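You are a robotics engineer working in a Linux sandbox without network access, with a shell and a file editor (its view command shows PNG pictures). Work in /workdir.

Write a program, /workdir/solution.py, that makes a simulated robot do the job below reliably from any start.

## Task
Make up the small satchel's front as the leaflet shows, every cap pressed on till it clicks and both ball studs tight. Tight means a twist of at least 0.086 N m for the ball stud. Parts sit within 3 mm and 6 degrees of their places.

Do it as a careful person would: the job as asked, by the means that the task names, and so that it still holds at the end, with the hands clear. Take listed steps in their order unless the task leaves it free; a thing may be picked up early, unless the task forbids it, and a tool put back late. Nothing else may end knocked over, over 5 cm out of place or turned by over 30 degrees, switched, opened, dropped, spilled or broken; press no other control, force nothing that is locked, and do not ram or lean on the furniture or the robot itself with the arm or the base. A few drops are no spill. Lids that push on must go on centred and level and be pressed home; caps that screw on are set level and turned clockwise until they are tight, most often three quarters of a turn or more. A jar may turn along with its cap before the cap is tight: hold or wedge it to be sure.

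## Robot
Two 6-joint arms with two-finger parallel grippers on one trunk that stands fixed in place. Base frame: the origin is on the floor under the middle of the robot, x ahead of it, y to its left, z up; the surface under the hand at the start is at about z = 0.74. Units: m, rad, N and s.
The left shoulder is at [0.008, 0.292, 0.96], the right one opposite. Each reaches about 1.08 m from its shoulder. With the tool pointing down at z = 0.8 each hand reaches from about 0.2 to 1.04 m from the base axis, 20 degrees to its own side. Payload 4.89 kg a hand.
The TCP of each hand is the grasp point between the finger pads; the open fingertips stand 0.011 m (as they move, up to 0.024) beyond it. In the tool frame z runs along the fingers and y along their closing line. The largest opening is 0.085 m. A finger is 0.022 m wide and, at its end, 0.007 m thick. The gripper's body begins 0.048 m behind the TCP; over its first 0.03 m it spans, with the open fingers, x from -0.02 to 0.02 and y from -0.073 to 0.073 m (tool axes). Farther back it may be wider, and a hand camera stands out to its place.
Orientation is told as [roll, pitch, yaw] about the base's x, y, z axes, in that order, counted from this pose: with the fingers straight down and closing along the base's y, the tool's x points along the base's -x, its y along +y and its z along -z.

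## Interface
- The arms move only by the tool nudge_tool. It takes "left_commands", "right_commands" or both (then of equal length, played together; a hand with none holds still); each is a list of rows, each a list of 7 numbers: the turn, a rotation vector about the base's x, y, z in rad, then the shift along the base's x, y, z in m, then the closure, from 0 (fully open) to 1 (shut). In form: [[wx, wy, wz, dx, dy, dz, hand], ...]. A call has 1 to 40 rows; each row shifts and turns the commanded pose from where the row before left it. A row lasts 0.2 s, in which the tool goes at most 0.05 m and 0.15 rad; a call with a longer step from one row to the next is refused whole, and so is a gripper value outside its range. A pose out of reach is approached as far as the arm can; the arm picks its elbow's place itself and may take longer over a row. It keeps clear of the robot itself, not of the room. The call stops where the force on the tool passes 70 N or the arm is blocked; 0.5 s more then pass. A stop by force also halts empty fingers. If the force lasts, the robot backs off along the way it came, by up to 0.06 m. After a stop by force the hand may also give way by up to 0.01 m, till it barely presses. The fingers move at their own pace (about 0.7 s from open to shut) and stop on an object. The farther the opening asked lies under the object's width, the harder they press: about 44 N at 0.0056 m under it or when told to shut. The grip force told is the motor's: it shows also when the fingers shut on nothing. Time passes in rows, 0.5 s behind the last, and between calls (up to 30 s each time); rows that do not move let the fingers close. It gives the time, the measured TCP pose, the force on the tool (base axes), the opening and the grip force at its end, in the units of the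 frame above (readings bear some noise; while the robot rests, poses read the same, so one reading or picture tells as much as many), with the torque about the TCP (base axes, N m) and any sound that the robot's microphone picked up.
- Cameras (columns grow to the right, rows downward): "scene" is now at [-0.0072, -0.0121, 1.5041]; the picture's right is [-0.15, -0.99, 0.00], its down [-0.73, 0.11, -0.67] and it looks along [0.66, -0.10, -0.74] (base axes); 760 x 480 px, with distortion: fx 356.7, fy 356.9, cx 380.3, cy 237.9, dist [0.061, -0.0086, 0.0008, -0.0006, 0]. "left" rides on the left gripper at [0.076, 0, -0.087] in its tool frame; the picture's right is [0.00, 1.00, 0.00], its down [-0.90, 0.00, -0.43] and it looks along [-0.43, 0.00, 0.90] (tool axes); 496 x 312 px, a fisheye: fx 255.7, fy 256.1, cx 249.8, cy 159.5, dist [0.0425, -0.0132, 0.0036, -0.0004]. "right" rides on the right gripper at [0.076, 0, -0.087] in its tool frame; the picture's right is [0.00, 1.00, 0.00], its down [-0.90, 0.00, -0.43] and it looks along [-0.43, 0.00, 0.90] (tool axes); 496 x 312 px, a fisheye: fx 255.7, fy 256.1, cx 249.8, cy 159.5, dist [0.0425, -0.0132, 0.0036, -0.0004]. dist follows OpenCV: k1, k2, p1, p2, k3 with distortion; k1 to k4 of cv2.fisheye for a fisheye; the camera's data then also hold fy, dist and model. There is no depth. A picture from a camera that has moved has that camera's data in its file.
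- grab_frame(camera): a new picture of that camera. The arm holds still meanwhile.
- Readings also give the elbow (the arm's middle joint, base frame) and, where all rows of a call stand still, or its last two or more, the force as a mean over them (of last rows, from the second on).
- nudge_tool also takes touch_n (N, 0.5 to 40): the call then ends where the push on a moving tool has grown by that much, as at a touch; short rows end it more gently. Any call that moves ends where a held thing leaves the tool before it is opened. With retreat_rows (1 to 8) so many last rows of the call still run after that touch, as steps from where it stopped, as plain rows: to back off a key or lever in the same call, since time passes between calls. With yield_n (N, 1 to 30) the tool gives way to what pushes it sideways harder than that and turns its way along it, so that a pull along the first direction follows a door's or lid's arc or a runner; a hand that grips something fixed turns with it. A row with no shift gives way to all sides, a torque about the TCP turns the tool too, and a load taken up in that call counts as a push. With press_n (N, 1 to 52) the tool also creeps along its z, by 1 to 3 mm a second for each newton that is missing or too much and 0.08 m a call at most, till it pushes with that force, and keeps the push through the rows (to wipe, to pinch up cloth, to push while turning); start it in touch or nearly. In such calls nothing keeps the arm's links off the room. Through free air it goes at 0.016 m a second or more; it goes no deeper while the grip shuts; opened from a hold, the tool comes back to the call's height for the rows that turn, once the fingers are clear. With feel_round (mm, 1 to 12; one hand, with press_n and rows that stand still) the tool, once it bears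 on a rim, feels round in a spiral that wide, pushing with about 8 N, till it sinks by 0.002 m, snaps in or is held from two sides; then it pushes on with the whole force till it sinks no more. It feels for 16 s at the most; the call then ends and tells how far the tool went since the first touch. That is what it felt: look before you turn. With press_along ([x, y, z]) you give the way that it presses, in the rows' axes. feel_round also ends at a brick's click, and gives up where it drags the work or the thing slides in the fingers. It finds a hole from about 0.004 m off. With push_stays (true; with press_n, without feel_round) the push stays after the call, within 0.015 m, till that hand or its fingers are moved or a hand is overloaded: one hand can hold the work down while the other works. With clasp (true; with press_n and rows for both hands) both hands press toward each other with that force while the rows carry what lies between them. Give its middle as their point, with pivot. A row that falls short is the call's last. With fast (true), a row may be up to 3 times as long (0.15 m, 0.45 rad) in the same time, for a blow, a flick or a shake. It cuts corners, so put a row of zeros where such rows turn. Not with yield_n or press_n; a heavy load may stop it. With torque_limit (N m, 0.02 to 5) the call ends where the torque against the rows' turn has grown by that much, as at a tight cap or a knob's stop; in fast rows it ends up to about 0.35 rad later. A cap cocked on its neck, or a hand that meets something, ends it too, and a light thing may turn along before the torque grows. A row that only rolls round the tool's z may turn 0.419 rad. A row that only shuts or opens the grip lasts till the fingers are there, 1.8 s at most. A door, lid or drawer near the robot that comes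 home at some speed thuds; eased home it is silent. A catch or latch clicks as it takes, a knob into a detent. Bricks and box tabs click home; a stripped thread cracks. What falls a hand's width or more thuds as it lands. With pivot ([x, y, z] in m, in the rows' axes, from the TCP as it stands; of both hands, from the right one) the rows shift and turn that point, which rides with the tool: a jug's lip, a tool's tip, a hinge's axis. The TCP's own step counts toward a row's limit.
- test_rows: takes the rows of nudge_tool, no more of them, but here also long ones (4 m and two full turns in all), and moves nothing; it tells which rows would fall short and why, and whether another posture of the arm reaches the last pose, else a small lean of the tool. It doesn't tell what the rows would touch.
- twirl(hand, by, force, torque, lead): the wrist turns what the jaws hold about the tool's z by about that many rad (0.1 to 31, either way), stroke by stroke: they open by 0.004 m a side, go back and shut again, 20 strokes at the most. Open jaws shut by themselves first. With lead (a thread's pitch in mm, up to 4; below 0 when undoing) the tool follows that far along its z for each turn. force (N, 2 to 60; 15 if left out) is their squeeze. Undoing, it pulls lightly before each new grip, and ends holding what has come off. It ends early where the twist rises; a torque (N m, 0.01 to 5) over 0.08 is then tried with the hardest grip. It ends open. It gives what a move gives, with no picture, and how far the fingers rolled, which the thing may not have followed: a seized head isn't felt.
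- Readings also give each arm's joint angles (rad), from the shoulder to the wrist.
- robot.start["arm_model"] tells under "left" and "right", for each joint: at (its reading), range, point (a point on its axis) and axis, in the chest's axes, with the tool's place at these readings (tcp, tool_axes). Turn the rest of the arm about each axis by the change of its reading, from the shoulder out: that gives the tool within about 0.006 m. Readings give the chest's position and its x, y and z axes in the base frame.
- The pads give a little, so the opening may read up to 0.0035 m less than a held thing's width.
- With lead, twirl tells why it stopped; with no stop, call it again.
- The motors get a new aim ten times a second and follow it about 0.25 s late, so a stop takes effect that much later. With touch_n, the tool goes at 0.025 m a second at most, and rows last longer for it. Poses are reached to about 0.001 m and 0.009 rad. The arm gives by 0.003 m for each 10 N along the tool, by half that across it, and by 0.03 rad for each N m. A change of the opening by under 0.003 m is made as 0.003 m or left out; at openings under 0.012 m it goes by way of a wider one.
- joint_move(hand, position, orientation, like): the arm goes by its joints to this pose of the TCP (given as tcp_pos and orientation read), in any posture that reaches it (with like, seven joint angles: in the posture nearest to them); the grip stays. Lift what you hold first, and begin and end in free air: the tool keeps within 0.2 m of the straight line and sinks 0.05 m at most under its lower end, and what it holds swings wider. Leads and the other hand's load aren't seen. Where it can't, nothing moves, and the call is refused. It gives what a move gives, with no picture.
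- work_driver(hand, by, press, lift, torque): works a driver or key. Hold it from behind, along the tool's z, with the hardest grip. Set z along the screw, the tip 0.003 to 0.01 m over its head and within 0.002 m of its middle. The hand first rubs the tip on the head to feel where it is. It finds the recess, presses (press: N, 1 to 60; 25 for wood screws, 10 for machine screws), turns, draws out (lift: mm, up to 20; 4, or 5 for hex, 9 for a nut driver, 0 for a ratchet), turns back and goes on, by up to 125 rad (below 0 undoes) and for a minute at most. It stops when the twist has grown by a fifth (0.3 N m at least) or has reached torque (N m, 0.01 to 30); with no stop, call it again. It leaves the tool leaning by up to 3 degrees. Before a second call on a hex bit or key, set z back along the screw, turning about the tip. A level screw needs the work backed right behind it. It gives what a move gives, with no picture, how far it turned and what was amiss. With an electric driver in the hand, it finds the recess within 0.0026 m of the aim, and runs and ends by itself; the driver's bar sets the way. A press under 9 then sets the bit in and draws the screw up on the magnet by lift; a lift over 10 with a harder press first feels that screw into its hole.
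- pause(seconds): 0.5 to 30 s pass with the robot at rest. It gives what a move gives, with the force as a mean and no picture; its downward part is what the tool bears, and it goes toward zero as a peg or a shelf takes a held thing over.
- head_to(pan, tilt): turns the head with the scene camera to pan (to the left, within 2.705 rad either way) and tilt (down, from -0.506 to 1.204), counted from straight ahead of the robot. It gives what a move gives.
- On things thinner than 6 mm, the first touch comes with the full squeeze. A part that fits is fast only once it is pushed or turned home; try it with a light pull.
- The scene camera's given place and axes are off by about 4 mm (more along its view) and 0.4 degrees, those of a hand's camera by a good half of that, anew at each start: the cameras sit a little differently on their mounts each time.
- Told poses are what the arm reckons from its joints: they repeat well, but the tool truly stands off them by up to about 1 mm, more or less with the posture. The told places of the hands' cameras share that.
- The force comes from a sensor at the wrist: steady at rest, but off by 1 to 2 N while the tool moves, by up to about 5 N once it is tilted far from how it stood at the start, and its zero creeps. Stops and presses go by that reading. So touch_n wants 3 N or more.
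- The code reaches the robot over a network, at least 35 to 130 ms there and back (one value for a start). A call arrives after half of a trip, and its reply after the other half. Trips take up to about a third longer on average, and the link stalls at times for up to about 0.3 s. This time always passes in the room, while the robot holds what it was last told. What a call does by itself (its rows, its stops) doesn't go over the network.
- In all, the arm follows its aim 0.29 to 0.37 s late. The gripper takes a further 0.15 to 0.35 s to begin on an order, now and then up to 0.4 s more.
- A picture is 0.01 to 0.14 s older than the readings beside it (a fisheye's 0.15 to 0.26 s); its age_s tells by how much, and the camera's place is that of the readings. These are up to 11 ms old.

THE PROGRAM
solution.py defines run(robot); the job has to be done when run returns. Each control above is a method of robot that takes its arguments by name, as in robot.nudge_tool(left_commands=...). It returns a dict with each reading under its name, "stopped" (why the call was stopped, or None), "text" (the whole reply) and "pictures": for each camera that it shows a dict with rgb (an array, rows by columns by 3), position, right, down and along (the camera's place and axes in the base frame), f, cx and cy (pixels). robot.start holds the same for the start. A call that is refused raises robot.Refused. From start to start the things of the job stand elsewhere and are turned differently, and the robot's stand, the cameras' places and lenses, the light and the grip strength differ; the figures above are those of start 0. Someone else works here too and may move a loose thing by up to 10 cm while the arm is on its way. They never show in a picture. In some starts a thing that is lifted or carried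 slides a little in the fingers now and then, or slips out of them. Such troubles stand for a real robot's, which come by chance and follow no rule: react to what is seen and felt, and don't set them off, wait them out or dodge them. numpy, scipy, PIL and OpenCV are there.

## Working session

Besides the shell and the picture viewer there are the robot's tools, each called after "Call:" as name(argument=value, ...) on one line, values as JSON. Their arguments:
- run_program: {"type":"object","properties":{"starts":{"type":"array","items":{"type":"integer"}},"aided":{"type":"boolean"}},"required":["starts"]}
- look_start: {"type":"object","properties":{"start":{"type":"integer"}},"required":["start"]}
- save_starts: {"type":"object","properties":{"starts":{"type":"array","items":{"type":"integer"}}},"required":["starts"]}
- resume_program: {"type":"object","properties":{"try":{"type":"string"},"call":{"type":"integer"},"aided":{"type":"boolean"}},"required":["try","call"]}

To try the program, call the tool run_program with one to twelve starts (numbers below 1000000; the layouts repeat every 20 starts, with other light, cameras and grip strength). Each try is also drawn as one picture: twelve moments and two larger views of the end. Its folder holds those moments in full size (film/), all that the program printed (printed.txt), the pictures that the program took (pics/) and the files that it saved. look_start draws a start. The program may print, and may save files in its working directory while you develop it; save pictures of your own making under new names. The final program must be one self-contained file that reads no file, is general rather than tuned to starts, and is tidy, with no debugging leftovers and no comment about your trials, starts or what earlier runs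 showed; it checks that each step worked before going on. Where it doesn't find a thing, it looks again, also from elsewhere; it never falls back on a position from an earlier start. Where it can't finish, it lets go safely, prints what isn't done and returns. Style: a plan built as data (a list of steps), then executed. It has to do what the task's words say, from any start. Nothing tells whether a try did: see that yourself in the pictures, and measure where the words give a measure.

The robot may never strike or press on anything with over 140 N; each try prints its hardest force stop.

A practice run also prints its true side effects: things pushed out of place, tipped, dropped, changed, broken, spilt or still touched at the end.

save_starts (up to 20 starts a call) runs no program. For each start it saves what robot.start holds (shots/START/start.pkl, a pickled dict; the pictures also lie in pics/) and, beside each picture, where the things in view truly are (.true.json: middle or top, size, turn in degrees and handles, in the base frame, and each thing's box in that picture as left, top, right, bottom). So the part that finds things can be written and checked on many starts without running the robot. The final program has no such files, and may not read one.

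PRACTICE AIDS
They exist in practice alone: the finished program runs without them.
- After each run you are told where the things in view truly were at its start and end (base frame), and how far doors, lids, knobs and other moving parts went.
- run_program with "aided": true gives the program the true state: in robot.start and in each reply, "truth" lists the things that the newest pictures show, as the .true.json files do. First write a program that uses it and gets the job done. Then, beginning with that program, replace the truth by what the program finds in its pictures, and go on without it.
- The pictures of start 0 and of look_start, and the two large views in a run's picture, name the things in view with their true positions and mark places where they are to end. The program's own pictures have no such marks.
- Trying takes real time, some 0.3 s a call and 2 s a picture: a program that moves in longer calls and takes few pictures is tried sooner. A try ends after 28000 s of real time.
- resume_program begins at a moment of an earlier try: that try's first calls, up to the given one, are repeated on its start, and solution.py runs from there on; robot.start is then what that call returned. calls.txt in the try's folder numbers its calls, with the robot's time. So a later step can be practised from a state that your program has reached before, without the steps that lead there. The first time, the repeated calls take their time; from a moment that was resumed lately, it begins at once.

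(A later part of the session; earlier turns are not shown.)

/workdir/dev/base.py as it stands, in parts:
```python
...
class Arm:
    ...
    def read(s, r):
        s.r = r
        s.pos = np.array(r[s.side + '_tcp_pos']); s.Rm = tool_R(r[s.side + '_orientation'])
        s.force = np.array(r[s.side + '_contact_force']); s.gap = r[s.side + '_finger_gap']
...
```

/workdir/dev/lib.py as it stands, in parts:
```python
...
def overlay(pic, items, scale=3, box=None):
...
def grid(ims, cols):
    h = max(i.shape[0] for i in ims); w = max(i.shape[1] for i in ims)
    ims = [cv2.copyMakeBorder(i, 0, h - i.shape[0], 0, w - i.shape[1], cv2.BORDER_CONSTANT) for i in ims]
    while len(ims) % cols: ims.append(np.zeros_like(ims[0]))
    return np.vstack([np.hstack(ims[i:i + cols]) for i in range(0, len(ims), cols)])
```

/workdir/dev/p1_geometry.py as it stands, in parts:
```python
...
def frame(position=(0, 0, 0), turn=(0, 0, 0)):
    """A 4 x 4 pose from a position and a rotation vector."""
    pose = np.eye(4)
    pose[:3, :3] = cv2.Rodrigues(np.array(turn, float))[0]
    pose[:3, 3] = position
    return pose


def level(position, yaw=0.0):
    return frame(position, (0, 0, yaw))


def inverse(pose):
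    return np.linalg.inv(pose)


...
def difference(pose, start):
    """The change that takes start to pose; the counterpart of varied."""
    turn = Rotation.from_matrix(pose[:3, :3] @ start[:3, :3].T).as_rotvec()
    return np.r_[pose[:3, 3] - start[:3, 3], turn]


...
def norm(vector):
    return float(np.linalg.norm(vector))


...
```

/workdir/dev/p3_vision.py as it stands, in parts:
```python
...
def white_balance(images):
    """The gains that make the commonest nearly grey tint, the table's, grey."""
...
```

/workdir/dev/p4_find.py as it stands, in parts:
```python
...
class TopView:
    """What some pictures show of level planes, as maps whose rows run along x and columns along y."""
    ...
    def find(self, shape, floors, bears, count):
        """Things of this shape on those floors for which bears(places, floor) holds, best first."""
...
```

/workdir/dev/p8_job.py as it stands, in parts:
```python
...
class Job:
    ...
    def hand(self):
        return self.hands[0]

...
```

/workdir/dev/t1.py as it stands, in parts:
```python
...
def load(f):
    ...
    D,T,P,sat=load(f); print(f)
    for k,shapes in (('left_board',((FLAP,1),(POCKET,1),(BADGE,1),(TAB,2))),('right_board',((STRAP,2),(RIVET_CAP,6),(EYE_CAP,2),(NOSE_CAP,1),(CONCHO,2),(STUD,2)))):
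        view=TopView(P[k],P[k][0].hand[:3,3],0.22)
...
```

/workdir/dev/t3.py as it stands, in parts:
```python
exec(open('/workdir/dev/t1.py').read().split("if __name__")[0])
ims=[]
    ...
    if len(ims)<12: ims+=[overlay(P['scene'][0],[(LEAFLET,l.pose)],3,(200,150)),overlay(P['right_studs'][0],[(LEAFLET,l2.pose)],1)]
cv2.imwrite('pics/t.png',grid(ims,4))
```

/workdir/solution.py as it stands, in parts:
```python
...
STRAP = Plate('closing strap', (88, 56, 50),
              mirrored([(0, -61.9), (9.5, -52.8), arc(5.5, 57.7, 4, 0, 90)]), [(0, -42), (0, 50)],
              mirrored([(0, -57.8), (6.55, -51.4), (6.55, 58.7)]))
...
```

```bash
                self.boards.append(raised(view.places(outline[:, 0, ::-1]) / MM, BOARD / MM))

    def note_stands(self):
        """Adds the stands under the loose parts. The pedestals form a grid, so bare ones may continue its rows."""
        standing = [thing for thing in self.loose
                    if tilt_of(thing.pose) < 0.1 and abs(floor_of(thing) - thing.shape.stand) < MM]
        for thing in standing:
            if isinstance(thing.shape, Plate):
                self.stands.append(carry(thing.pose, thing.shape.blocks[0] * (0.85, 0.85, 0) - thing.shape.height * UP))
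            else:
                self.stands.append(pedestal_at(thing.pose[:3, 3]))
        feet = [thing.pose[:3, 3] for thing in standing if isinstance(thing.shape, Turned)]
        beyond = [2 * one - two for one in feet for two in feet if abs(norm(one - two) - 0.045) < 0.004]
        floors = self.floors()
        self.doubtful += [pedestal_at(point) for point in beyond if floors.at(point) > TABLE + MM]

    def rested(self, thing):
        """The thing at the height of the floor under it, if it is near to one."""
        under = self.floors().at(thing.middle + lattice((-0.01, -0.01, 0), (0.01, 0.01, 0), 0.01)).tolist()
        if np.any(np.isclose(under, BOARD)) and tilt_of(thing.pose) < 0.1:
            under.append(thing.shape.stand)
        drop = min(np.array(under) - floor_of(thing), key=abs)
        return Thing(thing.shape, lifted(thing.pose, drop if abs(drop) < 3.5 * MM else 0), thing.score)

    def note_parts(self, view, wanted):
        """Renews the loose parts within a view; wanted tells how many there are of each shape."""
        floors = self.floors()
        highest = floors.grown(8)
        lowest = Heights(-Heights(-floors.cells).grown(8).cells)

        def bears(places, floor):
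            floor = BOARD if floor in (PEDESTAL, RISER) else floor
            return (lowest.at(places) < floor + MM) & (highest.at(places) > floor - MM) & (
                (floor != BOARD) | (lowest.at(places) < FACE - MM) & (floors.grown(0).at(places) > 0))

        found = []
        for shape, count in wanted.items():
            levels = [shape.stand, BOARD, TABLE, FACE, FACE + 0.004, FACE + 0.008]
            rivals = sum(number for other, number in PART_COUNTS.items() if other.spots[0][0] == shape.spots[0][0])
            found += [thing for thing in view.find(shape, levels, bears, rivals + 1) if thing.score > LEAST_SCORE]
        found.sort(key=lambda thing: -thing.score * norm(np.ptp(thing.shape.box, axis=0)) ** 0.5)
        kept = [thing for thing in self.loose if thing.shape not in wanted or not view.covers(thing.middle)]
        for thing in found:
            if not any(thing.repeats(other, view.pictures) for other in kept + self.on_satchel()):
                kept.append(self.rested(thing))
        kept.sort(key=lambda thing: -thing.score)
        self.loose = [thing for place, thing in enumerate(kept)
                      if sum(other.shape is thing.shape for other in kept[:place]) < wanted.get(thing.shape, 99)]

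    def free_spot(self, without):
        """A bare place on the table in front of the satchel."""
        view = self.overview
        places = view.places(np.moveaxis(np.indices(view.counts), 0, -1))
        bare = (view.coloured(GREY, TABLE) > 0.5) & (self.heights(without).at(places) < TABLE + MM)
        room = cv2.distanceTransform(bare.astype(np.uint8), cv2.DIST_L2, 3) * view.cell
        away = np.linalg.norm(places - (self.satchel[0, 3] - 0.2, -0.05), axis=-1)
        best = np.unravel_index(np.argmin(away + 5 * np.maximum(0.10 - room, 0)), away.shape)
        return np.r_[places[best], TABLE]


def floor_of(thing):
    """The height of the thing's lowest point."""
    return carry(thing.pose, np.vstack(thing.shape.blocks))[:, 2].min() + 0.35 * MM * (tilt_of(thing.pose) > 1)


class Space:
    """Tells where a hand may be."""

    def __init__(self, room, without=None):
        heights = room.heights(without)
        self.tight = heights.grown(1)
        for block in room.doubtful:
            heights.paint(block)
        self.likely, self.roomy = heights.grown(1), heights.grown(5)

    def cost(self, hand, pose, gap, margin=0.3 * MM, load=np.zeros((0, 3))):
        """0 for an easy pose, more for an awkward or cramped one, infinite for one that can't be."""
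        housings, stretch, roll = hand.posture(pose)
        stretch = max(stretch, hand.posture(lifted(pose, 0.03))[1])
        yaw = abs(yaw_of(pose))
        if not 0.2 < stretch < 0.805 or abs(roll) > 2.75 or yaw > 2.6:
            return np.inf
        points = np.vstack([housings, carry(pose, np.vstack([hand_points(round(gap, 3)), load]))])
        cells = tuple(Heights.index(points).T)
        tight, likely, roomy = ((points[:, 2] - layer.cells[cells]).min() < margin
                                for layer in (self.tight, self.likely, self.roomy))
        return np.inf if tight else 4 * likely + 1.5 * roomy + 0.2 * yaw + 30 * max(0, stretch - 0.77)
E
cat > dev/p7_plan.py <<'E'


# ---------------------------------------------------------------- choosing grasps and ways

OPENING, RELEASE = 10 * MM, 6 * MM  # how much wider than a part the fingers open to take it and to let it go
YAWS = np.radians(np.arange(0, 360, 15))

# Where plates are pinched: the point on the face, the yaw of the closing line from the plate's y, and the width.
PLATE_PINCHES = {
    FLAP: [((x, 0), 0, 56.2) for x in (0, -35, 35, -70, 70)],
    POCKET: [((x, 0), 0, 54.2) for x in (0, -35, 35, -70, 70)],
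    BADGE: [((0, 1), np.pi / 2, 54.2)],
    STRAP: [((0, y), np.pi / 2, 19.0) for y in (2, -22, 26)],
    TAB: [((0, 5.5), np.pi / 2, 20.0)],
}


@dataclass
class Grasp:
    pose: np.ndarray  # of the hand, in the part's frame
    width: float
    cost: float


def grasps_of(thing):
    """The ways to take a thing as it lies, the best first."""
    shape, grasps = thing.shape, []

    def add(cost, pinch, yaw, width, bite, lean=0.0, shift=0.0, axes=frame()):
        """The fingertips reach bite mm past the pinch, which lies shift mm off the middle of the pads."""
        pose = (frame(np.array(pinch) * MM) @ axes @ level((0, 0, 0), yaw) @ frame(turn=(0, np.radians(lean), 0))
                @ frame((-shift * MM, 0, finger_reach(width * MM) - bite * MM)))
        grasps.append(Grasp(pose, width * MM, cost + abs(lean) / 10))

    leans = [(0, 0)] + [(side * lean, side * 5) for lean in (12, 20, 28, 36) for side in (-1, 1)]
    if isinstance(shape, Plate):
        for (x, y), yaw, width in PLATE_PINCHES[shape]:
            for turn in (0, np.pi):
                for cost, bite in ((0, 4.6), (1, 3.4)):
                    add(cost + np.hypot(x, y) / 30, (x, y, 0), yaw + turn, width, bite)
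    elif tilt_of(thing.pose) < 0.7:
        top, bites = {STUD: (18.2, (15.7, 7)), CONCHO: (4, (5, 3.4))}.get(shape, (4, (2.8, 2)))
        for yaw in YAWS:
            for lean, shift in leans:
                for cost, bite in enumerate(bites):
                    add(2 * cost, (0, 0, top), yaw, 2 * shape.radius / MM, bite, lean, shift)
    else:
        axes = frame(turn=difference(level((0, 0, 0), np.arctan2(thing.pose[1, 2], thing.pose[0, 2])), thing.pose)[3:]
                     @ thing.pose[:3, :3])
        for yaw, lean in ((0, 45), (0, 52), (np.pi, -38), (np.pi, -45)):
            add(-3, (0, 0, 18.2), yaw, 16.5, 5, lean, np.sign(lean) * 6, axes)
        for turn in (0, np.pi):
            for lean in (0, -15, 15, -30, 30):
                for shift in (0, -6, 6):
                    add(abs(shift) / 6, (0, 0, 18.2), turn, 16.5, 4, lean, shift, axes)
                    add(1 + abs(shift) / 6, (0, 0, 13.2), turn + np.pi / 2, 26.4, 4, lean, shift, axes)
    return sorted(grasps, key=lambda grasp: grasp.cost)


@dataclass
class Move:
    hand: Hand
    thing: Thing
    grasp: Grasp
    goal: np.ndarray
    cost: float
    final: bool = False


def best_move(space, hands, thing, goals, axial=False):
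    """The cheapest way for one hand to take the thing to one of the (cost, pose) goals, or None."""
    best, bound = None, np.inf
    goals = sorted(goals, key=lambda goal: goal[0])
    for grasp in grasps_of(thing):
        if axial and tilt_of(grasp.pose) > 0.01:
            continue
        for extra, hand in enumerate(hands):
            start = grasp.cost + 0.5 * extra
            if goals and start + goals[0][0] < bound:
                start += space.cost(hand, thing.pose @ grasp.pose, grasp.width + OPENING)
            for cost, goal in goals:
                if start + cost < bound:
                    cost += start + space.cost(hand, lifted(goal, 2 * MM) @ grasp.pose, grasp.width + RELEASE)
                    if cost < bound:
                        best, bound = Move(hand, thing, grasp, goal, cost), cost
    return best


def next_move(room, hands, thing, seat):
    """The move that takes the thing to its seat, or else to a free spot from which it can get there."""
    space, shape = Space(room, thing), thing.shape
    turns = YAWS if isinstance(shape, Turned) else [0]
    goals = [(0, room.satchel @ seat @ level((0, 0, 0), yaw)) for yaw in turns]
    move = best_move(space, hands, thing, goals, axial=shape is STUD)
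    if move:
        move.final = True
        return move
    spot = room.free_spot(thing)
    for rest in shape.rests:
        stops = [Thing(shape, level(spot, yaw) @ rest) for yaw in YAWS]
        if is_round(shape, rest):
            goals = [(10, stop.pose) for stop in stops]
        else:
            onward = [best_move(space, hands, stop, goals) for stop in stops]
            goals = [(10 + move.cost, move.thing.pose) for move in onward if move]
        move = best_move(space, hands, thing, goals)
        if move:
            return move
    return None


def viewpoints(space, hand, point, height, count):
    """Poses from which the hand's camera sees a point from different sides, and their cost."""
    options = [(space.cost(hand, pose, FULL_GAP, 0.02) + 20 * abs(ahead - 0.01), pose)
               for yaw in np.arange(-8, 9) * 0.3 for ahead in (0.01, 0.05, 0.09)
               for pose in [level(point, yaw) @ frame((-ahead, 0, height))]]
    chosen, total = [], 0.0
    for cost, pose in sorted(options, key=lambda option: option[0]):
        if len(chosen) < count and cost < np.inf and all(abs(yaw_of(pose) - yaw_of(other)) > 0.85 for other in chosen):
            chosen.append(pose)
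            total += cost
    return sorted(chosen, key=yaw_of), total + 10 * (count - len(chosen))


def way_to(space, hand, goal, load):
    """Poses that lead up, across in clear air, and down to the goal."""
    gap = max(hand.gap, FULL_GAP * (1 - hand.closure))
    for by_middle in (False, True):
        for height in (0.80, 0.82, 0.84, 0.86, 0.88, 0.91, 0.95):
            first, last = (lifted(pose, max(0, height - pose[2, 3])) for pose in (hand.pose, goal))
            middle = np.array([0.52, 0.12 * hand.outward, max(height, 0.90)])
            between = [shifted(pose, middle - pose[:3, 3]) for pose in (first, last) if by_middle]
            corners = [first, *between, last]
            path = [pose for start, end in zip(corners, corners[1:]) for pose in glide(start, end, 0.015, 0.15)]
            if all(space.cost(hand, pose, gap, 0.015, load) < np.inf for pose in path):
                return [*corners, goal]
    raise Trouble(f'the {hand.side} hand has no clear way')
E
python3 - <<'E'
s=open('/workdir/dev/p4_find.py').read()
s=s.replace('''    def layers(self''','''    def covers(self, point):
        """Whether a point lies well within the maps and shows in at least two pictures."""
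        cell = (point[:2] - self.corner) / self.cell
        return (np.all((cell > 15) & (cell < self.counts - 15))
                and sum(picture.shows(point, 25) for picture in self.pictures) >= min(2, len(self.pictures)))

    def layers(self''')
s=s.replace("@dataclass(eq=False)\nclass Thing:","LEAST_SCORE = 0.25\n\n\n@dataclass(eq=False)\nclass Thing:")
s=s.replace('''        colour, spots = shape.spots[0]
''','''        if not bears(self.places(lattice((0, 0), self.counts, 6)), floor).any():
            return []
        colour, spots = shape.spots[0]
''')
open('/workdir/dev/p4_find.py','w').write(s)
s=open('/workdir/dev/p6_room.py').read()
a=s.index("        floors = self.floors()\n        highest"); b=s.index("        found = []\n")
s=s[:a]+'''        floors = self.floors()

        def bears(places, floor):
            around = places[:, None] + lattice((-0.008, -0.008), (0.008, 0.008), 0.008)
            return np.any(abs(floors.at(around) - (BOARD if floor in (PEDESTAL, RISER) else floor)) < MM, axis=1)

'''+s[b:]
open('/workdir/dev/p6_room.py','w').write(s)
E
cat > dev/p8_job.py <<'E'


# ---------------------------------------------------------------- the job

LAY, PRESS, SCREW = 'lay', 'press', 'screw'


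@dataclass(frozen=True)
class Step:
    shape: Shape
    place: tuple  # of the part's origin in the satchel's frame, in mm
    action: str

    @property
    def seat(self):
        return frame(np.array(self.place) * MM)

    def __str__(self):
        return f'{self.action} the {self.shape.name} at {self.place[:2]} mm'


# The leaflet's steps, in its order.
PLAN = [
    Step(FLAP, (0, 42.1, 4), LAY),
    Step(POCKET, (0, -40.1, 4), LAY),
    *[Step(RIVET_CAP, (x, -44.1, 4), PRESS) for x in (-89.2, 89.2)],
    Step(BADGE, (0, 44.5, 8), LAY),
    Step(NOSE_CAP, (0, 27, 8), PRESS),
    *[Step(EYE_CAP, (x, 50, 8), PRESS) for x in (-15, 15)],
    *[Step(STRAP, (x, -2, 8), LAY) for x in (-54.1, 54.1)],
    *[Step(TAB, (x, 48.1, 8), LAY) for x in (-89.2, 89.2)],
    *[Step(RIVET_CAP, (x, 48.1, 8), PRESS) for x in (-89.2, -54.1, 54.1, 89.2)],
    *[Step(CONCHO, (x, -44.1, 8), LAY) for x in (-54.1, 54.1)],
    *[Step(STUD, (x, -44.1, 12), SCREW) for x in (-54.1, 54.1)],
]
PART_COUNTS = Counter(step.shape for step in PLAN)
TIGHTENING_TORQUE = 0.16


class Job:
    def __init__(self, robot):
        self.robot, self.room = robot, Room()
        self.hands = [Hand(robot, 'left'), Hand(robot, 'right')]  # the one at work comes first
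        self.load = None  # the part in the hand at work, with its pose in the hand's frame
        self.last_place = None  # where a part was last seen or felt

    @property
    def hand(self):
        return self.hands[0]

    @property
    def wanted(self):
        return PART_COUNTS - Counter(shape for shape, _ in self.room.fitted)

    # ------------------------------------------------------------ getting about

    def parking(self, hand):
        return level((0.42, 0.42, 1.0) if hand.side == 'left' else (0.36, min(self.room.wall + 0.22, -0.35), 1.0))

    def travel(self, goal):
        load = carry(self.load.pose, np.vstack(self.load.shape.blocks)[::3]) if self.load else np.zeros((0, 3))
        first, *corners, goal = way_to(Space(self.room), self.hand, goal, load)
        if first[2, 3] > self.hand.pose[2, 3] + 2 * MM:
            self.hand.move(first, step=0.02)
        self.hand.move(*corners)
        if corners[-1][2, 3] > goal[2, 3] + MM:
            self.hand.move(goal, step=0.02)

    def use(self, hand):
        if hand is not self.hand:
            self.travel(self.parking(self.hand))
            self.hands.reverse()

    def views_of(self, point, height, count, hands):
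        """Poses for looking at a point, for the one of the hands that sees it best; that hand takes over."""
        space = Space(self.room)
        options = [(*viewpoints(space, hand, point, height, count), hand) for hand in hands]
        poses, _, hand = min(options, key=lambda option: option[1] + 0.5 * (option[2] is not self.hand)
                             + 2 * norm(point - option[2].base))
        if poses:
            self.use(hand)
        return poses[::-1] if yaw_of(self.hand.pose) > 0 else poses

    def pictures_of(self, point, height, count):
        pictures = []
        for pose in self.views_of(point, height, count, [self.hand] if self.load else self.hands):
            if not self.load:
                self.hand.ask_gap(FULL_GAP)
            self.travel(pose)
            pictures.append(self.hand.look())
        return pictures

    # ------------------------------------------------------------ finding things

    def scene(self):
        data = self.robot.grab_frame(camera='scene')['pictures']['scene']
        return Picture(data, white_balance([data['rgb']]))

    def get_ready(self):
        room = self.room
        room.wall = find_wall(Picture(self.robot.start['pictures']['scene']))
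        for hand in self.hands:
            hand.move(self.parking(hand))
        scene = self.scene()
        room.overview = TopView([scene], (0.68, 0), (0.38, 0.72), 3 * MM)
        room.satchel = self.find_satchel(room.overview)
        room.leaflet = find_leaflet(scene, room.satchel[:3, 3])
        room.note_boards(room.overview)
        rough_boards, room.boards = room.boards, []
        for hand in list(self.hands):
            self.calibrate(hand)
            side = [board for board in rough_boards
                    if (board[:, 1].mean() - room.satchel[1, 3]) * hand.outward > 0.1 and board[:, 0].mean() < 0.9]
            if side:
                corners = cv2.boxPoints(cv2.minAreaRect(np.vstack(side)[:, :2].astype(np.float32)))
                self.survey(np.r_[corners.mean(0), BOARD])
        room.note_stands()

    def find_satchel(self, view):
        found = view.find(SATCHEL, [TABLE], lambda places, floor: True, 2)
        if not found or found[0].score < 0.1:
            raise Trouble('the satchel is not to be seen')
        return lifted(found[0].pose, FACE - found[0].pose[2, 3])

    def calibrate(self, hand):
        snapshots = []
        for pose in self.views_of(self.room.satchel[:3, 3], 0.10, 3, [hand]):
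            self.travel(pose)
            snapshots.append(hand.snapshot())
        hand.gains = white_balance([data['rgb'] for data in snapshots])
        pictures = [hand.develop(data) for data in snapshots]
        result = hand.calibrate(pictures, self.find_satchel(TopView(pictures, self.room.satchel[:3, 3], 0.2)))
        self.room.satchel = result.pose

    def survey(self, point):
        """Looks over the table around a point."""
        pictures = self.pictures_of(point, 0.17, 3)
        if pictures:
            view = TopView(pictures, point, 0.21)
            self.room.note_boards(view)
            self.room.leaflet = fit(LEAFLET, self.room.leaflet, pictures, [8, 8, 0, 0, 0, 15], (8, 5, 3, 2)).pose
            self.room.note_parts(view, self.wanted)

    def inspect(self, thing):
        """Looks closely at how a small part lies."""
        pictures = self.pictures_of(thing.middle, 0.075, 3)
        if pictures:
            self.room.note_parts(TopView(pictures, thing.middle, 0.06), {thing.shape: self.wanted[thing.shape]})

    def loose(self, shape):
        return [thing for thing in self.room.loose if thing.shape is shape]

    def search(self, shape):
        """Looks ever farther from the last known place, till a part of this shape is found."""
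        start = self.room.satchel[:3, 3] if self.last_place is None else self.last_place
        places = sorted(lattice((0.42, self.room.wall + 0.14, BOARD), (0.82, 0.45, BOARD), 0.24),
                        key=lambda place: norm(place - start))
        for place in [np.r_[start[:2], BOARD], *places]:
            self.survey(place)
            if self.loose(shape):
                return
        raise GiveUp(f'no {shape.name} is to be found')

    # ------------------------------------------------------------ handling a part

    def pick(self, move):
        hand, thing, grasp, shape = move.hand, move.thing, move.grasp, move.thing.shape
        self.use(hand)
        self.last_place = thing.middle
        hand.ask_gap(grasp.width + OPENING)
        high = lifted(thing.pose @ grasp.pose, 0.07)
        self.travel(high if Space(self.room).cost(hand, high, grasp.width) < np.inf else lifted(high, -0.035))
        pictures = [hand.look()]
        hand.move(lifted(thing.pose @ grasp.pose, 0.02), step=0.02)
        pictures.append(hand.look())
        seen = judged(shape, thing.pose, pictures, [3, 3, 0.7, 0, 0, 0 if is_round(shape, thing.pose) else 40],
                      (9, 7, 5, 3.5, 2.5, 1.5, 1.5))
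        self.room.loose.remove(thing)
        if min(seen.score, judged(shape, seen.pose, pictures[1:], [0] * 6, [1.5]).score) < LEAST_SCORE:
            raise Trouble(f'the {shape.name} is not where it was')
        goal = seen.pose @ grasp.pose
        hand.move(lifted(goal, 0.012), step=0.02)
        hand.settle(lifted(goal, 0.012))
        if hand.feel(goal) > 1.8 * MM and hand.feel(goal, 6) > 1.8 * MM:
            self.room.doubtful += [carry(hand.pose, lattice(*box, 1)) * (1, 1, 0) + UP * (hand.pose[2, 3] - 0.02)
                                   for box in hand_boxes(hand.gap)[[1, 4]]]
            raise Trouble(f'something is in the way beside the {shape.name}')
        hand.set_gap(grasp.width - (6 if isinstance(shape, Turned) else 4.5) * MM)
        if not hand.holds or not -3.5 * MM < hand.gap - grasp.width < 1.5 * MM:
            hand.set_gap(grasp.width + OPENING)
            raise Trouble(f'the fingers did not close on the {shape.name} as they should')
        self.load = Thing(shape, inverse(hand.pose) @ seen.pose)
        hand.move(lifted(hand.pose, 0.014), step=0.007)

    def check_load(self):
        """Looks how the part sits in the fingers; gives the picture, with the part as a screen."""
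        hand, load = self.hand, self.load
        picture = hand.look()
        spread = [2, 2, 0.4, 10, 10, 20] if isinstance(load.shape, Plate) else [2, 2, 0.3, 0, 0, 0]
        seen = judged(load.shape, hand.pose @ load.pose, [picture], spread)
        if not hand.holds or seen.score < 0.15:
            raise Trouble(f'the {load.shape.name} is not in the fingers as it was')
        load.pose = inverse(hand.pose) @ seen.pose
        picture.screens.append((seen.pose, load.shape.box + [[-MM], [MM]]))
        return picture

    def check_satchel(self, picture):
        """Renews the satchel's pose from a picture; tells whether it is where it was."""
        result = fit(SATCHEL, self.room.satchel, [picture], [2, 2, 0.3, 0, 0, 10], (5, 3, 2, 1.5))
        if result.share > 0.3:
            self.room.satchel = lifted(result.pose, FACE - result.pose[2, 3])
        return result.share > 0.3

    def refind_satchel(self):
        self.travel(self.parking(self.hand))
        rough = self.find_satchel(TopView([self.scene()], self.room.satchel[:3, 3], 0.3, 3 * MM))
        self.room.satchel = rough
        pictures = self.pictures_of(rough[:3, 3], 0.13, 2)
        self.room.satchel = fit(SATCHEL, rough, pictures, [8, 8, 0, 0, 0, 40], (14, 10, 7, 4, 2.5, 1.5)).pose

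    def let_go(self, width):
        self.hand.set_gap(width + RELEASE)
        self.load = None
        self.hand.move(lifted(self.hand.pose, 0.03), step=0.015)

    def set_down(self, goal, width):
        """Puts the part in the hand down on the table."""
        hand, load = self.hand, self.load
        self.travel(lifted(goal, 0.02) @ inverse(load.pose))
        self.check_load()
        hand.feel(lifted(goal, -MM) @ inverse(load.pose))
        self.last_place = goal[:3, 3]
        self.let_go(width)
        self.room.loose.append(Thing(load.shape, goal, 0.5))

    def put_on(self, step, seat):
        """Lowers the part in the hand over its posts, to its seat in the satchel's frame."""
        hand, room = self.hand, self.room
        hover, slack = {LAY: (0.020, 3.5 * MM), PRESS: (0.011, 4 * MM), SCREW: (0.013, 7 * MM)}[step.action]
        for _ in range(6):
            start = lifted(room.satchel @ seat, hover) @ inverse(self.load.pose)
            if norm(difference(start, hand.pose)[:2]) > 0.01:
                self.travel(start)
            else:
                hand.move(start, step=0.01)
            self.last_place = start[:3, 3]
            if not self.check_satchel(self.check_load()):
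                self.refind_satchel()
                continue
            goal = room.satchel @ seat @ inverse(self.load.pose)
            error = difference(lifted(goal, hover), hand.pose)
            if norm(error[:2]) > 2.5 * MM or norm(error[3:]) > 0.04:
                continue
            hand.settle(lifted(goal, hover))
            if any(hand.feel(lifted(goal, -MM), force) < slack + MM for force in (4, 7)):
                return goal
        raise Trouble(f'the {step.shape.name} does not go over its posts')

    def push(self, force):
        self.hand.feel(lifted(self.hand.pose, -0.014), force, 1.2 * MM)

    def press_home(self, step):
        """Presses a cap that sits on its post with the shut fingertips."""
        hand, space = self.hand, Space(self.room)
        top = carry(self.room.satchel @ step.seat, UP * (step.shape.height + finger_reach(0)))
        pose = min((level(top, yaw) for yaw in YAWS), key=lambda pose: space.cost(hand, lifted(pose, 2 * MM), 0))
        hand.ask_gap(0)
        self.travel(lifted(pose, 0.012))
        hand.settle(lifted(pose, 0.012))
        hand.feel(pose)
        self.push(22)
        hand.ask_gap(0.03)
        hand.move(lifted(pose, 0.025), step=0.015)

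    def screw_tight(self, step):
        """Turns the stud under the hand till two tries in a row meet the tightening torque."""
        hand = self.hand
        if self.load:
            hand.play([[0, 0, -0.2, 0, 0, 0, hand.closure]] * 8, press_n=5)
            hand.set_gap(2 * STUD.radius + 8 * MM)
            self.load = None
        met = 0
        for _ in range(9):
            axis = (self.room.satchel @ step.seat)[:3, 3]
            pose = level((*axis[:2], max(hand.pose[2, 3], axis[2] + finger_reach(0.016) + 1.5 * MM)), 0.5)
            hand.move(pose)
            hand.settle(pose)
            stopped = hand.note(self.robot.twirl(hand=hand.side, by=12, force=20, torque=TIGHTENING_TORQUE, lead=0.8))
            hand.ask_gap(2 * STUD.radius + 8 * MM)
            met = met + 1 if stopped and 'twist' in stopped else 0
            if met == 2:
                break
        self.let_go(2 * STUD.radius + 4 * MM)
        if met < 2:
            raise Trouble('the ball stud does not get tight')

    def confirm(self, step):
        """Looks whether the part lies on its seat."""
        picture = self.hand.look()
        self.check_satchel(picture)
        seat = self.room.satchel @ step.seat
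        spread = [2, 2, 1, 15, 15, 40] if isinstance(step.shape, Plate) else [2, 2, 1, 0, 0, 0]
        seen = judged(step.shape, seat, [picture], spread)
        error = difference(seen.pose, seat)
        if seen.score < LEAST_SCORE or norm(error[:3]) > 3 * MM or norm(error[3:]) > 0.1:
            raise Trouble(f'the {step.shape.name} is not seen on its seat')

    # ------------------------------------------------------------ doing a step

    def choose(self, step):
        if not self.loose(step.shape):
            self.search(step.shape)
        moves = [next_move(self.room, self.hands, thing, step.seat) for thing in self.loose(step.shape)]
        if not any(moves):
            raise GiveUp(f'no {step.shape.name} lies where a hand can take it')
        return min((move for move in moves if move), key=lambda move: move.cost)

    def attempt(self, step):
        """Moves a part once; tells whether that finished the step."""
        move = self.choose(step)
        if step.shape is STUD:
            self.inspect(move.thing)
            move = self.choose(step)
        self.pick(move)
        if not move.final:
            self.set_down(move.goal, move.grasp.width)
            return False
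        self.hand.heard_snap = False
        self.put_on(step, inverse(self.room.satchel) @ move.goal)
        if step.action == SCREW:
            self.screw_tight(step)
        else:
            if step.action == PRESS and tilt_of(move.grasp.pose) < 0.25:
                self.push(15)
            self.let_go(move.grasp.width)
        if step.action == PRESS and not self.hand.heard_snap:
            self.press_home(step)
            if not self.hand.heard_snap:
                raise Trouble(f'the {step.shape.name} did not click')
        self.confirm(step)
        return True

    def recover(self):
        """Frees the hand, and looks again where the trouble was."""
        hand = self.hand
        hand.play(hand.rows([lifted(hand.pose, 0.03)], 0.015))
        if self.load and hand.holds:
            spot = self.room.free_spot(None)
            now = hand.pose @ self.load.pose
            goal = shifted(now, np.r_[spot[:2] - now[:2, 3], TABLE - floor_of(Thing(self.load.shape, now))])
            self.travel(lifted(goal, 0.02) @ inverse(self.load.pose))
            hand.feel(lifted(goal, -0.006) @ inverse(self.load.pose))
            self.let_go(hand.gap)
        if self.load or norm(hand.pose[:2, 3] - self.last_place[:2]) > 0.1:
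            self.last_place = hand.pose[:3, 3]
        self.load = None
        self.survey(np.r_[self.last_place[:2], BOARD])

    def do(self, step):
        for _ in range(10):
            try:
                if self.attempt(step):
                    self.room.fitted.append((step.shape, step.seat))
                    return
            except Trouble as trouble:
                print(f'{trouble}; looking again')
                self.recover()
        raise GiveUp(f'could not {step}')

    def clear_hands(self):
        self.travel(self.parking(self.hand))


class GiveUp(Exception):
    """The job can't be finished."""


def run(robot):
    job, steps = Job(robot), list(PLAN)
    try:
        job.get_ready()
        while steps:
            job.do(steps[0])
            steps.pop(0)
    except (GiveUp, Trouble, robot.Refused) as reason:
        print(f'Stopped: {reason}. Not done: ' + '; '.join(map(str, steps)))
    job.clear_hands()
E
sed -i 's/^from dataclasses import/from collections import Counter\nfrom dataclasses import/' dev/p1_geometry.py
cat > dev/t4.py <<'E'
exec(open('/workdir/dev/lib.py').read())
class R: pass
def offline(f):
    D=pickle.load(open(f+'/survey.pkl','rb')); T=D['truth']; T=T['things'] if isinstance(T,dict) else T
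    r=R(); r.start=pickle.load(open('shots/%d/start.pkl'%(int(f[-2:])%20),'rb')); job=Job(r); room=job.room
    scene=Picture(D['scene'],white_balance([D['scene']['rgb']])); room.wall=find_wall(Picture(r.start['pictures']['scene']))
    room.overview=TopView([scene],(0.68,0),(0.38,0.72),3*MM); room.satchel=job.find_satchel(room.overview); room.leaflet=find_leaflet(scene,room.satchel[:3,3])
    room.note_boards(room.overview); rough,room.boards=room.boards,[]
    print(f,'wall %.3f'%room.wall,'rough',[b.mean(0)[:2] for b in rough])
    for h in job.hands:
        h.gap=0.085; vs=D['views'][h.side+'_satchel']; h.gains=white_balance([v['data']['rgb'] for v in vs]); P=[h.develop(v['data']) for v in vs]
        room.satchel=h.calibrate(P,job.find_satchel(TopView(P,room.satchel[:3,3],0.2))).pose
        P=[h.develop(v['data']) for v in D['views'][h.side+'_board']]
        view=TopView(P,P[0].hand[:3,3]+(0.01,0,0),0.21); t0=time.time(); room.note_boards(view)
        room.leaflet=fit(LEAFLET,room.leaflet,P,[8,8,0,0,0,15],(8,5,3,2)).pose; room.note_parts(view,job.wanted); print('  %s %.1fs'%(h.side,time.time()-t0),len(room.loose),end='')
    room.note_stands(); print(' missing',{k.name:v for k,v in (PART_COUNTS-Counter(t.shape for t in room.loose)).items()})
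    def rep(shapes):
      for s in shapes:
        print('    %s:'%s.name[:6],' '.join('%.2f/%.0f%s@%.0f'%(t.score,min([norm(t.middle-x['centre']) for x in T if x['name']==s.name]+[.099])*1e3,'L' if tilt_of(t.pose)>1 else '',floor_of(t)*1e3-700) for t in job.loose(s)),end='')
      print()
    rep([FLAP,POCKET,BADGE,TAB,STRAP,STUD]); rep([RIVET_CAP,EYE_CAP,NOSE_CAP,CONCHO])
    P=[h.develop(v['data']) for v in D['views']['right_studs']]
    room.note_parts(TopView(P,np.mean([t.middle for t in job.loose(STUD)],0),0.08),{STUD:2}); rep([STUD])
    room.overview.pictures=[scene]
    return job
if __name__=='__main__':
  for f in sys.argv[1:]:
    job=offline(f); room=job.room
    H=room.heights(); [H.paint(b*(1,1,0)+(0,0,0.752)) for b in room.doubtful]; H.paint(pedestal_at(room.free_spot(None)))
    im=cv2.applyColorMap((np.clip((H.cells-0.74)/0.07,0,1)**0.6*255).astype(np.uint8),cv2.COLORMAP_TURBO)[350:1100,250:1450][::-1,::-1]
    cv2.imwrite('pics/map%s.png'%f[-2:],im)
    pickle.dump(dict(wall=room.wall,leaflet=room.leaflet,satchel=room.satchel,boards=room.boards,stands=room.stands,doubtful=room.doubtful,loose=[(t.shape.name,t.pose,t.score) for t in room.loose]),open('dev/room%s.pkl'%f[-2:],'wb'))
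E
export OMP_NUM_THREADS=1 OPENBLAS_NUM_THREADS=1; (python3 dev/t4.py runs/015_start2[0-7] > /tmp/a.txt 2>&1 &) ; python3 dev/t4.py runs/015_start2[89] runs/016_start* > /tmp/b.txt 2>&1; sleep 30; cat /tmp/a.txt /tmp/b.txt
```

```text
Traceback (most recent call last):
  File "/workdir/dev/t4.py", line 28, in <module>
    job=offline(f); room=job.room
  File "/workdir/dev/t4.py", line 7, in offline
    room.overview=TopView([scene],(0.68,0),(0.38,0.72),3*MM); room.satchel=job.find_satchel(room.overview); room.leaflet=find_leaflet(scene,room.satchel[:3,3])
                                                                           ~~~~~~~~~~~~~~~~^^^^^^^^^^^^^^^
  File "/workdir/dev/p8_job.py", line 120, in find_satchel
    found = view.find(SATCHEL, [TABLE], lambda places, floor: True, 2)
  File "/workdir/dev/p4_find.py", line 137, in find
    guesses = [guess for floor in usable for guess in self.guesses(shape, rest, floor, bears, count)]
                                                      ~~~~~~~~~~~~^^^^^^^^^^^^^^^^^^^^^^^^^^^^^^^^^^
  File "/workdir/dev/p4_find.py", line 101, in guesses
    if not bears(self.places(lattice((0, 0), self.counts, 6)), floor).any():
           ^^^^^^^^^^^^^^^^^^^^^^^^^^^^^^^^^^^^^^^^^^^^^^^^^^^^^^^^^^^^^^
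AttributeError: 'bool' object has no attribute 'any'
Traceback (most recent call last):
  File "/workdir/dev/t4.py", line 28, in <module>
    job=offline(f); room=job.room
  File "/workdir/dev/t4.py", line 7, in offline
    room.overview=TopView([scene],(0.68,0),(0.38,0.72),3*MM); room.satchel=job.find_satchel(room.overview); room.leaflet=find_leaflet(scene,room.satchel[:3,3])
                                                                           ~~~~~~~~~~~~~~~~^^^^^^^^^^^^^^^
  File "/workdir/dev/p8_job.py", line 120, in find_satchel
    found = view.find(SATCHEL, [TABLE], lambda places, floor: True, 2)
  File "/workdir/dev/p4_find.py", line 137, in find
    guesses = [guess for floor in usable for guess in self.guesses(shape, rest, floor, bears, count)]
                                                      ~~~~~~~~~~~~^^^^^^^^^^^^^^^^^^^^^^^^^^^^^^^^^^
  File "/workdir/dev/p4_find.py", line 101, in guesses
    if not bears(self.places(lattice((0, 0), self.counts, 6)), floor).any():
           ^^^^^^^^^^^^^^^^^^^^^^^^^^^^^^^^^^^^^^^^^^^^^^^^^^^^^^^^^^^^^^
AttributeError: 'bool' object has no attribute 'any'
```

```bash
cd /workdir; sed -i 's/if not bears(self.places(lattice((0, 0), self.counts, 6)), floor).any():/if not np.any(bears(self.places(lattice((0, 0), self.counts, 6)), floor)):/' dev/p4_find.py
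export OMP_NUM_THREADS=1 OPENBLAS_NUM_THREADS=1; python3 dev/t4.py runs/015_start2[0-7] > /tmp/a.txt 2>&1 & python3 dev/t4.py runs/015_start2[89] runs/016_start* > /tmp/b.txt 2>&1; wait; cat /tmp/a.txt /tmp/b.txt
```

```text
runs/015_start20 wall -0.662 rough [array([0.74, 0.14]), array([ 0.65, -0.43]), array([0.58, 0.18])]
  left 6.9s 7  right 8.6s 20 missing {}
    flap p: 0.63/1@57    pocket: 0.71/1@57    cat ba: 0.58/1@57    ring t: 0.69/7@57 0.64/8@57    closin: 0.51/1@57 0.47/1@57    ball s: 0.74/2@55 0.55/3L@48
    rivet : 0.48/2@55 0.42/46@55 0.41/1@55 0.39/2@55 0.38/44@55 0.38/2@55    eye ca: 0.90/99@55 0.88/99@55    nose c: 0.65/99@55    silver: 0.62/2@55 0.60/2@55
    ball s: 0.63/2@55 0.51/2L@48
runs/015_start21 wall -0.562 rough [array([0.76, 0.23]), array([ 0.72, -0.33]), array([0.59, 0.2 ])]
  left 5.4s 5  right 13.3s 20 missing {}
    flap p: 0.73/1@57    pocket: 0.79/1@57    cat ba: 0.68/2@57    ring t: 0.75/8@57 0.73/8@57    closin: 0.55/1@57 0.50/5@57    ball s: 0.58/2L@48 0.48/1L@48
    rivet : 0.63/2@55 0.59/2@55 0.56/1@55 0.56/45@55 0.55/44@55 0.52/2@55    eye ca: 0.92/99@55 0.92/99@55    nose c: 0.62/99@55    silver: 0.63/1@55 0.61/2@55
    ball s: 0.55/2L@48 0.49/2L@48
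runs/015_start22 wall -0.628 rough [array([0.76, 0.21]), array([0.59, 0.17]), array([ 0.63, -0.38])]
  left 11.2s 6  right 9.4s 20 missing {}
    flap p: 0.56/0@57    pocket: 0.66/1@57    cat ba: 0.60/2@57    ring t: 0.66/7@57 0.65/7@57    closin: 0.62/2@57 0.55/6@57    ball s: 0.72/2@55 0.52/2L@40
    rivet : 0.72/2@55 0.71/2@55 0.70/3@55 0.67/44@55 0.66/45@55 0.61/2@55    eye ca: 0.89/99@55 0.88/99@55    nose c: 0.71/99@55    silver: 0.64/2@55 0.60/2@55
    ball s: 0.64/2@55 0.58/2L@40
runs/015_start23 wall -0.570 rough [array([0.71, 0.23]), array([0.54, 0.26]), array([ 0.57, -0.31])]
  left 7.0s 5  right 9.5s 20 missing {}
    flap p: 0.72/1@57    pocket: 0.77/0@57    cat ba: 0.56/1@57    ring t: 0.76/8@57 0.75/8@57    closin: 0.60/1@57 0.54/1@57    ball s: 0.82/2@55 0.79/1@55
    rivet : 0.63/1@55 0.55/45@55 0.54/1@55 0.52/0@55 0.48/46@48 0.46/1@55    eye ca: 0.92/99@55 0.89/99@55    nose c: 0.69/99@55    silver: 0.65/1@55 0.63/0@55
    ball s: 0.69/1@55 0.66/1@55
runs/015_start24 wall -0.668 rough [array([0.8 , 0.14]), array([0.63, 0.13]), array([ 0.64, -0.42])]
  left 6.8s 5  right 9.3s 20 missing {}
    flap p: 0.72/1@57    pocket: 0.77/1@57    cat ba: 0.67/0@57    ring t: 0.76/8@57 0.75/8@57    closin: 0.57/2@57 0.56/2@57    ball s: 0.76/1@55 0.74/2@55
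    rivet : 0.67/1@55 0.64/1@55 0.63/44@55 0.58/2@55 0.55/45@55 0.50/1@55    eye ca: 0.85/99@55 0.84/99@55    nose c: 0.66/99@55    silver: 0.58/2@55 0.58/2@55
    ball s: 0.72/2@55 0.69/1@55
runs/015_start25 wall -0.580 rough [array([0.78, 0.26]), array([ 0.72, -0.35]), array([0.61, 0.23])]
  left 6.8s 5  right 9.2s 19 missing {'rivet cap': 1}
    flap p: 0.68/1@57    pocket: 0.73/0@57    cat ba: 0.69/1@57    ring t: 0.76/8@57 0.75/9@57    closin: 0.54/2@57 0.50/2@57    ball s: 0.71/3L@48 0.68/3@55
    rivet : 0.65/1@55 0.63/1@55 0.59/44@55 0.57/45@55 0.52/2@55    eye ca: 0.89/99@55 0.88/99@55    nose c: 0.61/99@55    silver: 0.62/2@55 0.61/2@55
    ball s: 0.61/3L@48 0.60/2@55
runs/015_start26 wall -0.676 rough [array([0.73, 0.12]), array([0.57, 0.17]), array([ 0.57, -0.43])]
  left 7.2s 5  right 9.1s 20 missing {}
    flap p: 0.71/1@57    pocket: 0.78/1@57    cat ba: 0.55/1@57    ring t: 0.76/7@57 0.74/7@57    closin: 0.65/1@57 0.61/1@57    ball s: 0.80/1@55 0.76/2L@48
    rivet : 0.59/1@55 0.55/1@55 0.51/46@55 0.51/44@55 0.49/1@55 0.49/2@55    eye ca: 0.91/99@55 0.90/99@55    nose c: 0.70/99@55    silver: 0.64/2@55 0.62/2@55
    ball s: 0.75/1@55 0.58/2L@48
runs/015_start27 wall -0.568 rough [array([0.73, 0.22]), array([ 0.74, -0.37]), array([0.57, 0.25])]
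  left 6.3s 5  right 9.4s 20 missing {}
    flap p: 0.67/1@57    pocket: 0.62/1@57    cat ba: 0.63/1@57    ring t: 0.74/8@57 0.71/8@57    closin: 0.53/2@57 0.48/7@57    ball s: 0.79/4L@48 0.66/4@55
    rivet : 0.68/45@55 0.65/46@55 0.63/3@55 0.58/2@55 0.44/2@55 0.44/3@55    eye ca: 0.90/99@55 0.89/99@55    nose c: 0.63/99@55    silver: 0.61/3@55 0.60/4@55
    ball s: 0.67/2L@48 0.62/3@55
runs/015_start28 wall -0.566 rough [array([0.66, 0.25]), array([ 0.65, -0.35]), array([0.5, 0.2])]
  left 6.9s 5  right 8.9s 20 missing {}
    flap p: 0.63/1@57    pocket: 0.64/0@57    cat ba: 0.58/1@57    ring t: 0.66/7@57 0.65/7@57    closin: 0.55/6@57 0.50/6@57    ball s: 0.72/1@55 0.69/1@55
    rivet : 0.67/1@55 0.67/44@55 0.62/1@55 0.61/1@55 0.60/45@55 0.60/1@55    eye ca: 0.93/99@55 0.91/99@55    nose c: 0.72/99@55    silver: 0.66/1@55 0.65/1@55
    ball s: 0.73/1@55 0.64/1@55
runs/015_start29 wall -0.564 rough [array([0.75, 0.24]), array([ 0.77, -0.38]), array([0.59, 0.25])]
  left 4.0s 3  right 14.2s 17 missing {'rivet cap': 2, 'cat badge': 1}
    flap p: 0.66/1@56    pocket: 0.30/99@48    cat ba:     ring t: 0.66/8@54 0.65/8@53    closin: 0.57/1@57 0.50/6@57    ball s: 0.64/1@55 0.62/1L@48
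    rivet : 0.69/47@55 0.63/44@55 0.63/2@55 0.47/1@55    eye ca: 0.93/99@55 0.91/99@55    nose c: 0.66/99@55    silver: 0.64/1@55 0.64/1@55
    ball s: 0.70/2@55 0.60/1L@48
runs/016_start31 wall -0.572 rough [array([0.85, 0.27]), array([0.68, 0.21]), array([ 0.72, -0.34]), array([0.31, 0.  ])]
  left 10.0s 5  right 9.4s 20 missing {}
    flap p: 0.60/1@57    pocket: 0.68/1@57    cat ba: 0.62/1@57    ring t: 0.65/7@57 0.63/6@57    closin: 0.48/1@57 0.43/8@57    ball s: 0.57/7L@48 0.41/2L@48
    rivet : 0.59/2@55 0.54/2@55 0.48/7@48 0.46/1@55 0.46/45@55 0.42/47@48    eye ca: 0.88/99@55 0.87/99@55    nose c: 0.62/99@55    silver: 0.61/2@55 0.61/3@55
    ball s: 0.54/2L@48 0.34/4L@48
runs/016_start33 wall -0.576 rough [array([0.91, 0.24]), array([0.73, 0.21]), array([ 0.78, -0.31]), array([0.35, 0.52]), array([ 0.35, -0.07])]
  left 6.9s 5  right 9.2s 20 missing {}
    flap p: 0.62/0@57    pocket: 0.72/0@57    cat ba: 0.62/1@57    ring t: 0.70/7@57 0.67/7@57    closin: 0.45/1@57 0.42/0@57    ball s: 0.59/2L@48 0.50/3L@48
    rivet : 0.48/1@55 0.47/1@55 0.46/2@55 0.46/2@55 0.42/46@55 0.37/46@55    eye ca: 0.87/99@55 0.86/99@55    nose c: 0.54/99@55    silver: 0.61/2@55 0.60/2@55
    ball s: 0.57/1L@48 0.50/2L@48
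runs/016_start36 wall -0.672 rough [array([0.83, 0.14]), array([ 0.74, -0.46]), array([0.67, 0.1 ]), array([ 0.32, -0.08])]
  left 6.7s 5  right 10.8s 20 missing {}
    flap p: 0.49/1@57    pocket: 0.62/0@57    cat ba: 0.56/1@57    ring t: 0.61/7@57 0.57/8@57    closin: 0.52/0@57 0.52/7@57    ball s: 0.71/1@55 0.70/1L@48
    rivet : 0.74/1@55 0.61/45@55 0.61/0@55 0.61/1@55 0.59/45@55 0.56/1@55    eye ca: 0.93/99@55 0.92/99@55    nose c: 0.64/99@55    silver: 0.66/0@55 0.63/0@55
    ball s: 0.68/0@55 0.55/1L@48
runs/016_start37 wall -0.570 rough [array([0.88, 0.25]), array([0.7 , 0.24]), array([ 0.69, -0.35]), array([ 0.34, -0.12])]
  left 6.8s 5  right 9.1s 20 missing {}
    flap p: 0.71/1@57    pocket: 0.80/1@57    cat ba: 0.71/0@57    ring t: 0.76/9@57 0.74/9@57    closin: 0.59/1@57 0.55/1@57    ball s: 0.65/1L@48 0.49/1L@48
    rivet : 0.67/46@55 0.62/1@55 0.61/47@55 0.59/3@55 0.59/2@55 0.58/2@55    eye ca: 0.91/99@55 0.90/99@55    nose c: 0.72/99@55    silver: 0.63/1@55 0.62/1@55
    ball s: 0.65/1L@48 0.61/1L@48
runs/016_start39 wall -0.564 rough [array([0.82, 0.25]), array([ 0.79, -0.33]), array([0.65, 0.22]), array([ 0.32, -0.04])]
  left 7.2s 5  right 9.1s 20 missing {}
    flap p: 0.73/1@57    pocket: 0.73/1@57    cat ba: 0.68/1@57    ring t: 0.73/7@57 0.72/8@57    closin: 0.56/2@57 0.52/7@57    ball s: 0.68/2L@48 0.64/2@55
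    rivet : 0.66/44@55 0.59/2@55 0.59/44@55 0.57/2@55 0.57/2@55 0.47/2@55    eye ca: 0.87/99@55 0.87/99@55    nose c: 0.73/99@55    silver: 0.58/2@55 0.58/2@55
    ball s: 0.70/2@55 0.66/2L@48
```

```bash
cd /workdir; cat > dev/t5.py <<'E'
exec(open('/workdir/dev/t1.py').read().split("if __name__")[0])
ims=[]
for f in ('runs/015_start28','runs/015_start27'):
    D,T,P,sat=load(f); k='right_board'
    view=TopView(P[k],P[k][0].hand[:3,3],0.22)
    found=view.find(STRAP,[RISER],lambda p,f:True,3)
    for t in found:
        x=min([x for x in T if x['name']==STRAP.name],key=lambda x:norm(t.middle-x['centre']))
        print('%.2f'%t.score,difference(inverse(level(x['centre'],np.radians(x['yaw'])))@t.pose,frame())*1e3)
    ims+=[overlay(p,[(STRAP,found[0].pose)],4,(150,150)) for p in P[k]]
D,T,P,sat=load('runs/015_start29')
ims+=[(p.rgb[:,:,::-1]*255).astype(np.uint8) for p in P['left_board'][:1]+P['left_satchel'][:1]+P['right_board'][:1]]
print(white_balance([v['data']['rgb'] for v in D['views']['left_satchel']]),white_balance([v['data']['rgb'] for v in D['views']['left_board']]))
cv2.imwrite('pics/t.png',grid(ims,3))
E
export OMP_NUM_THREADS=1 OPENBLAS_NUM_THREADS=1; python3 dev/t5.py
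```

```text
0.63 [-1.03 -0.69  2.21 -0.    0.   -1.13]
0.54 [  -1.03    3.55    2.16    0.      0.   3141.07]
0.51 [   -0.99     6.51     2.24    -0.      -0.   -3140.29]
0.47 [-0.97 -4.64  2.25 -0.    0.    1.44]
0.45 [   -0.99    -6.23     2.2     -0.      -0.   -3140.04]
0.43 [-0.97  9.06  2.3   0.    0.    0.88]
0.53 [1.71 1.32 0.71 0.   0.   4.69]
0.48 [    2.01     7.02     0.36    -0.      -0.   -3137.22]
0.46 [    1.65     7.76     0.55    -0.      -0.   -3136.86]
0.45 [    1.69     3.66     0.67    -0.       0.   -3137.02]
0.44 [ 2.    6.52  0.33 -0.    0.    3.93]
0.42 [1.66 7.04 0.59 0.   0.   4.76]
[0.89 1.   1.21] [0.89 1.   1.2 ]
```

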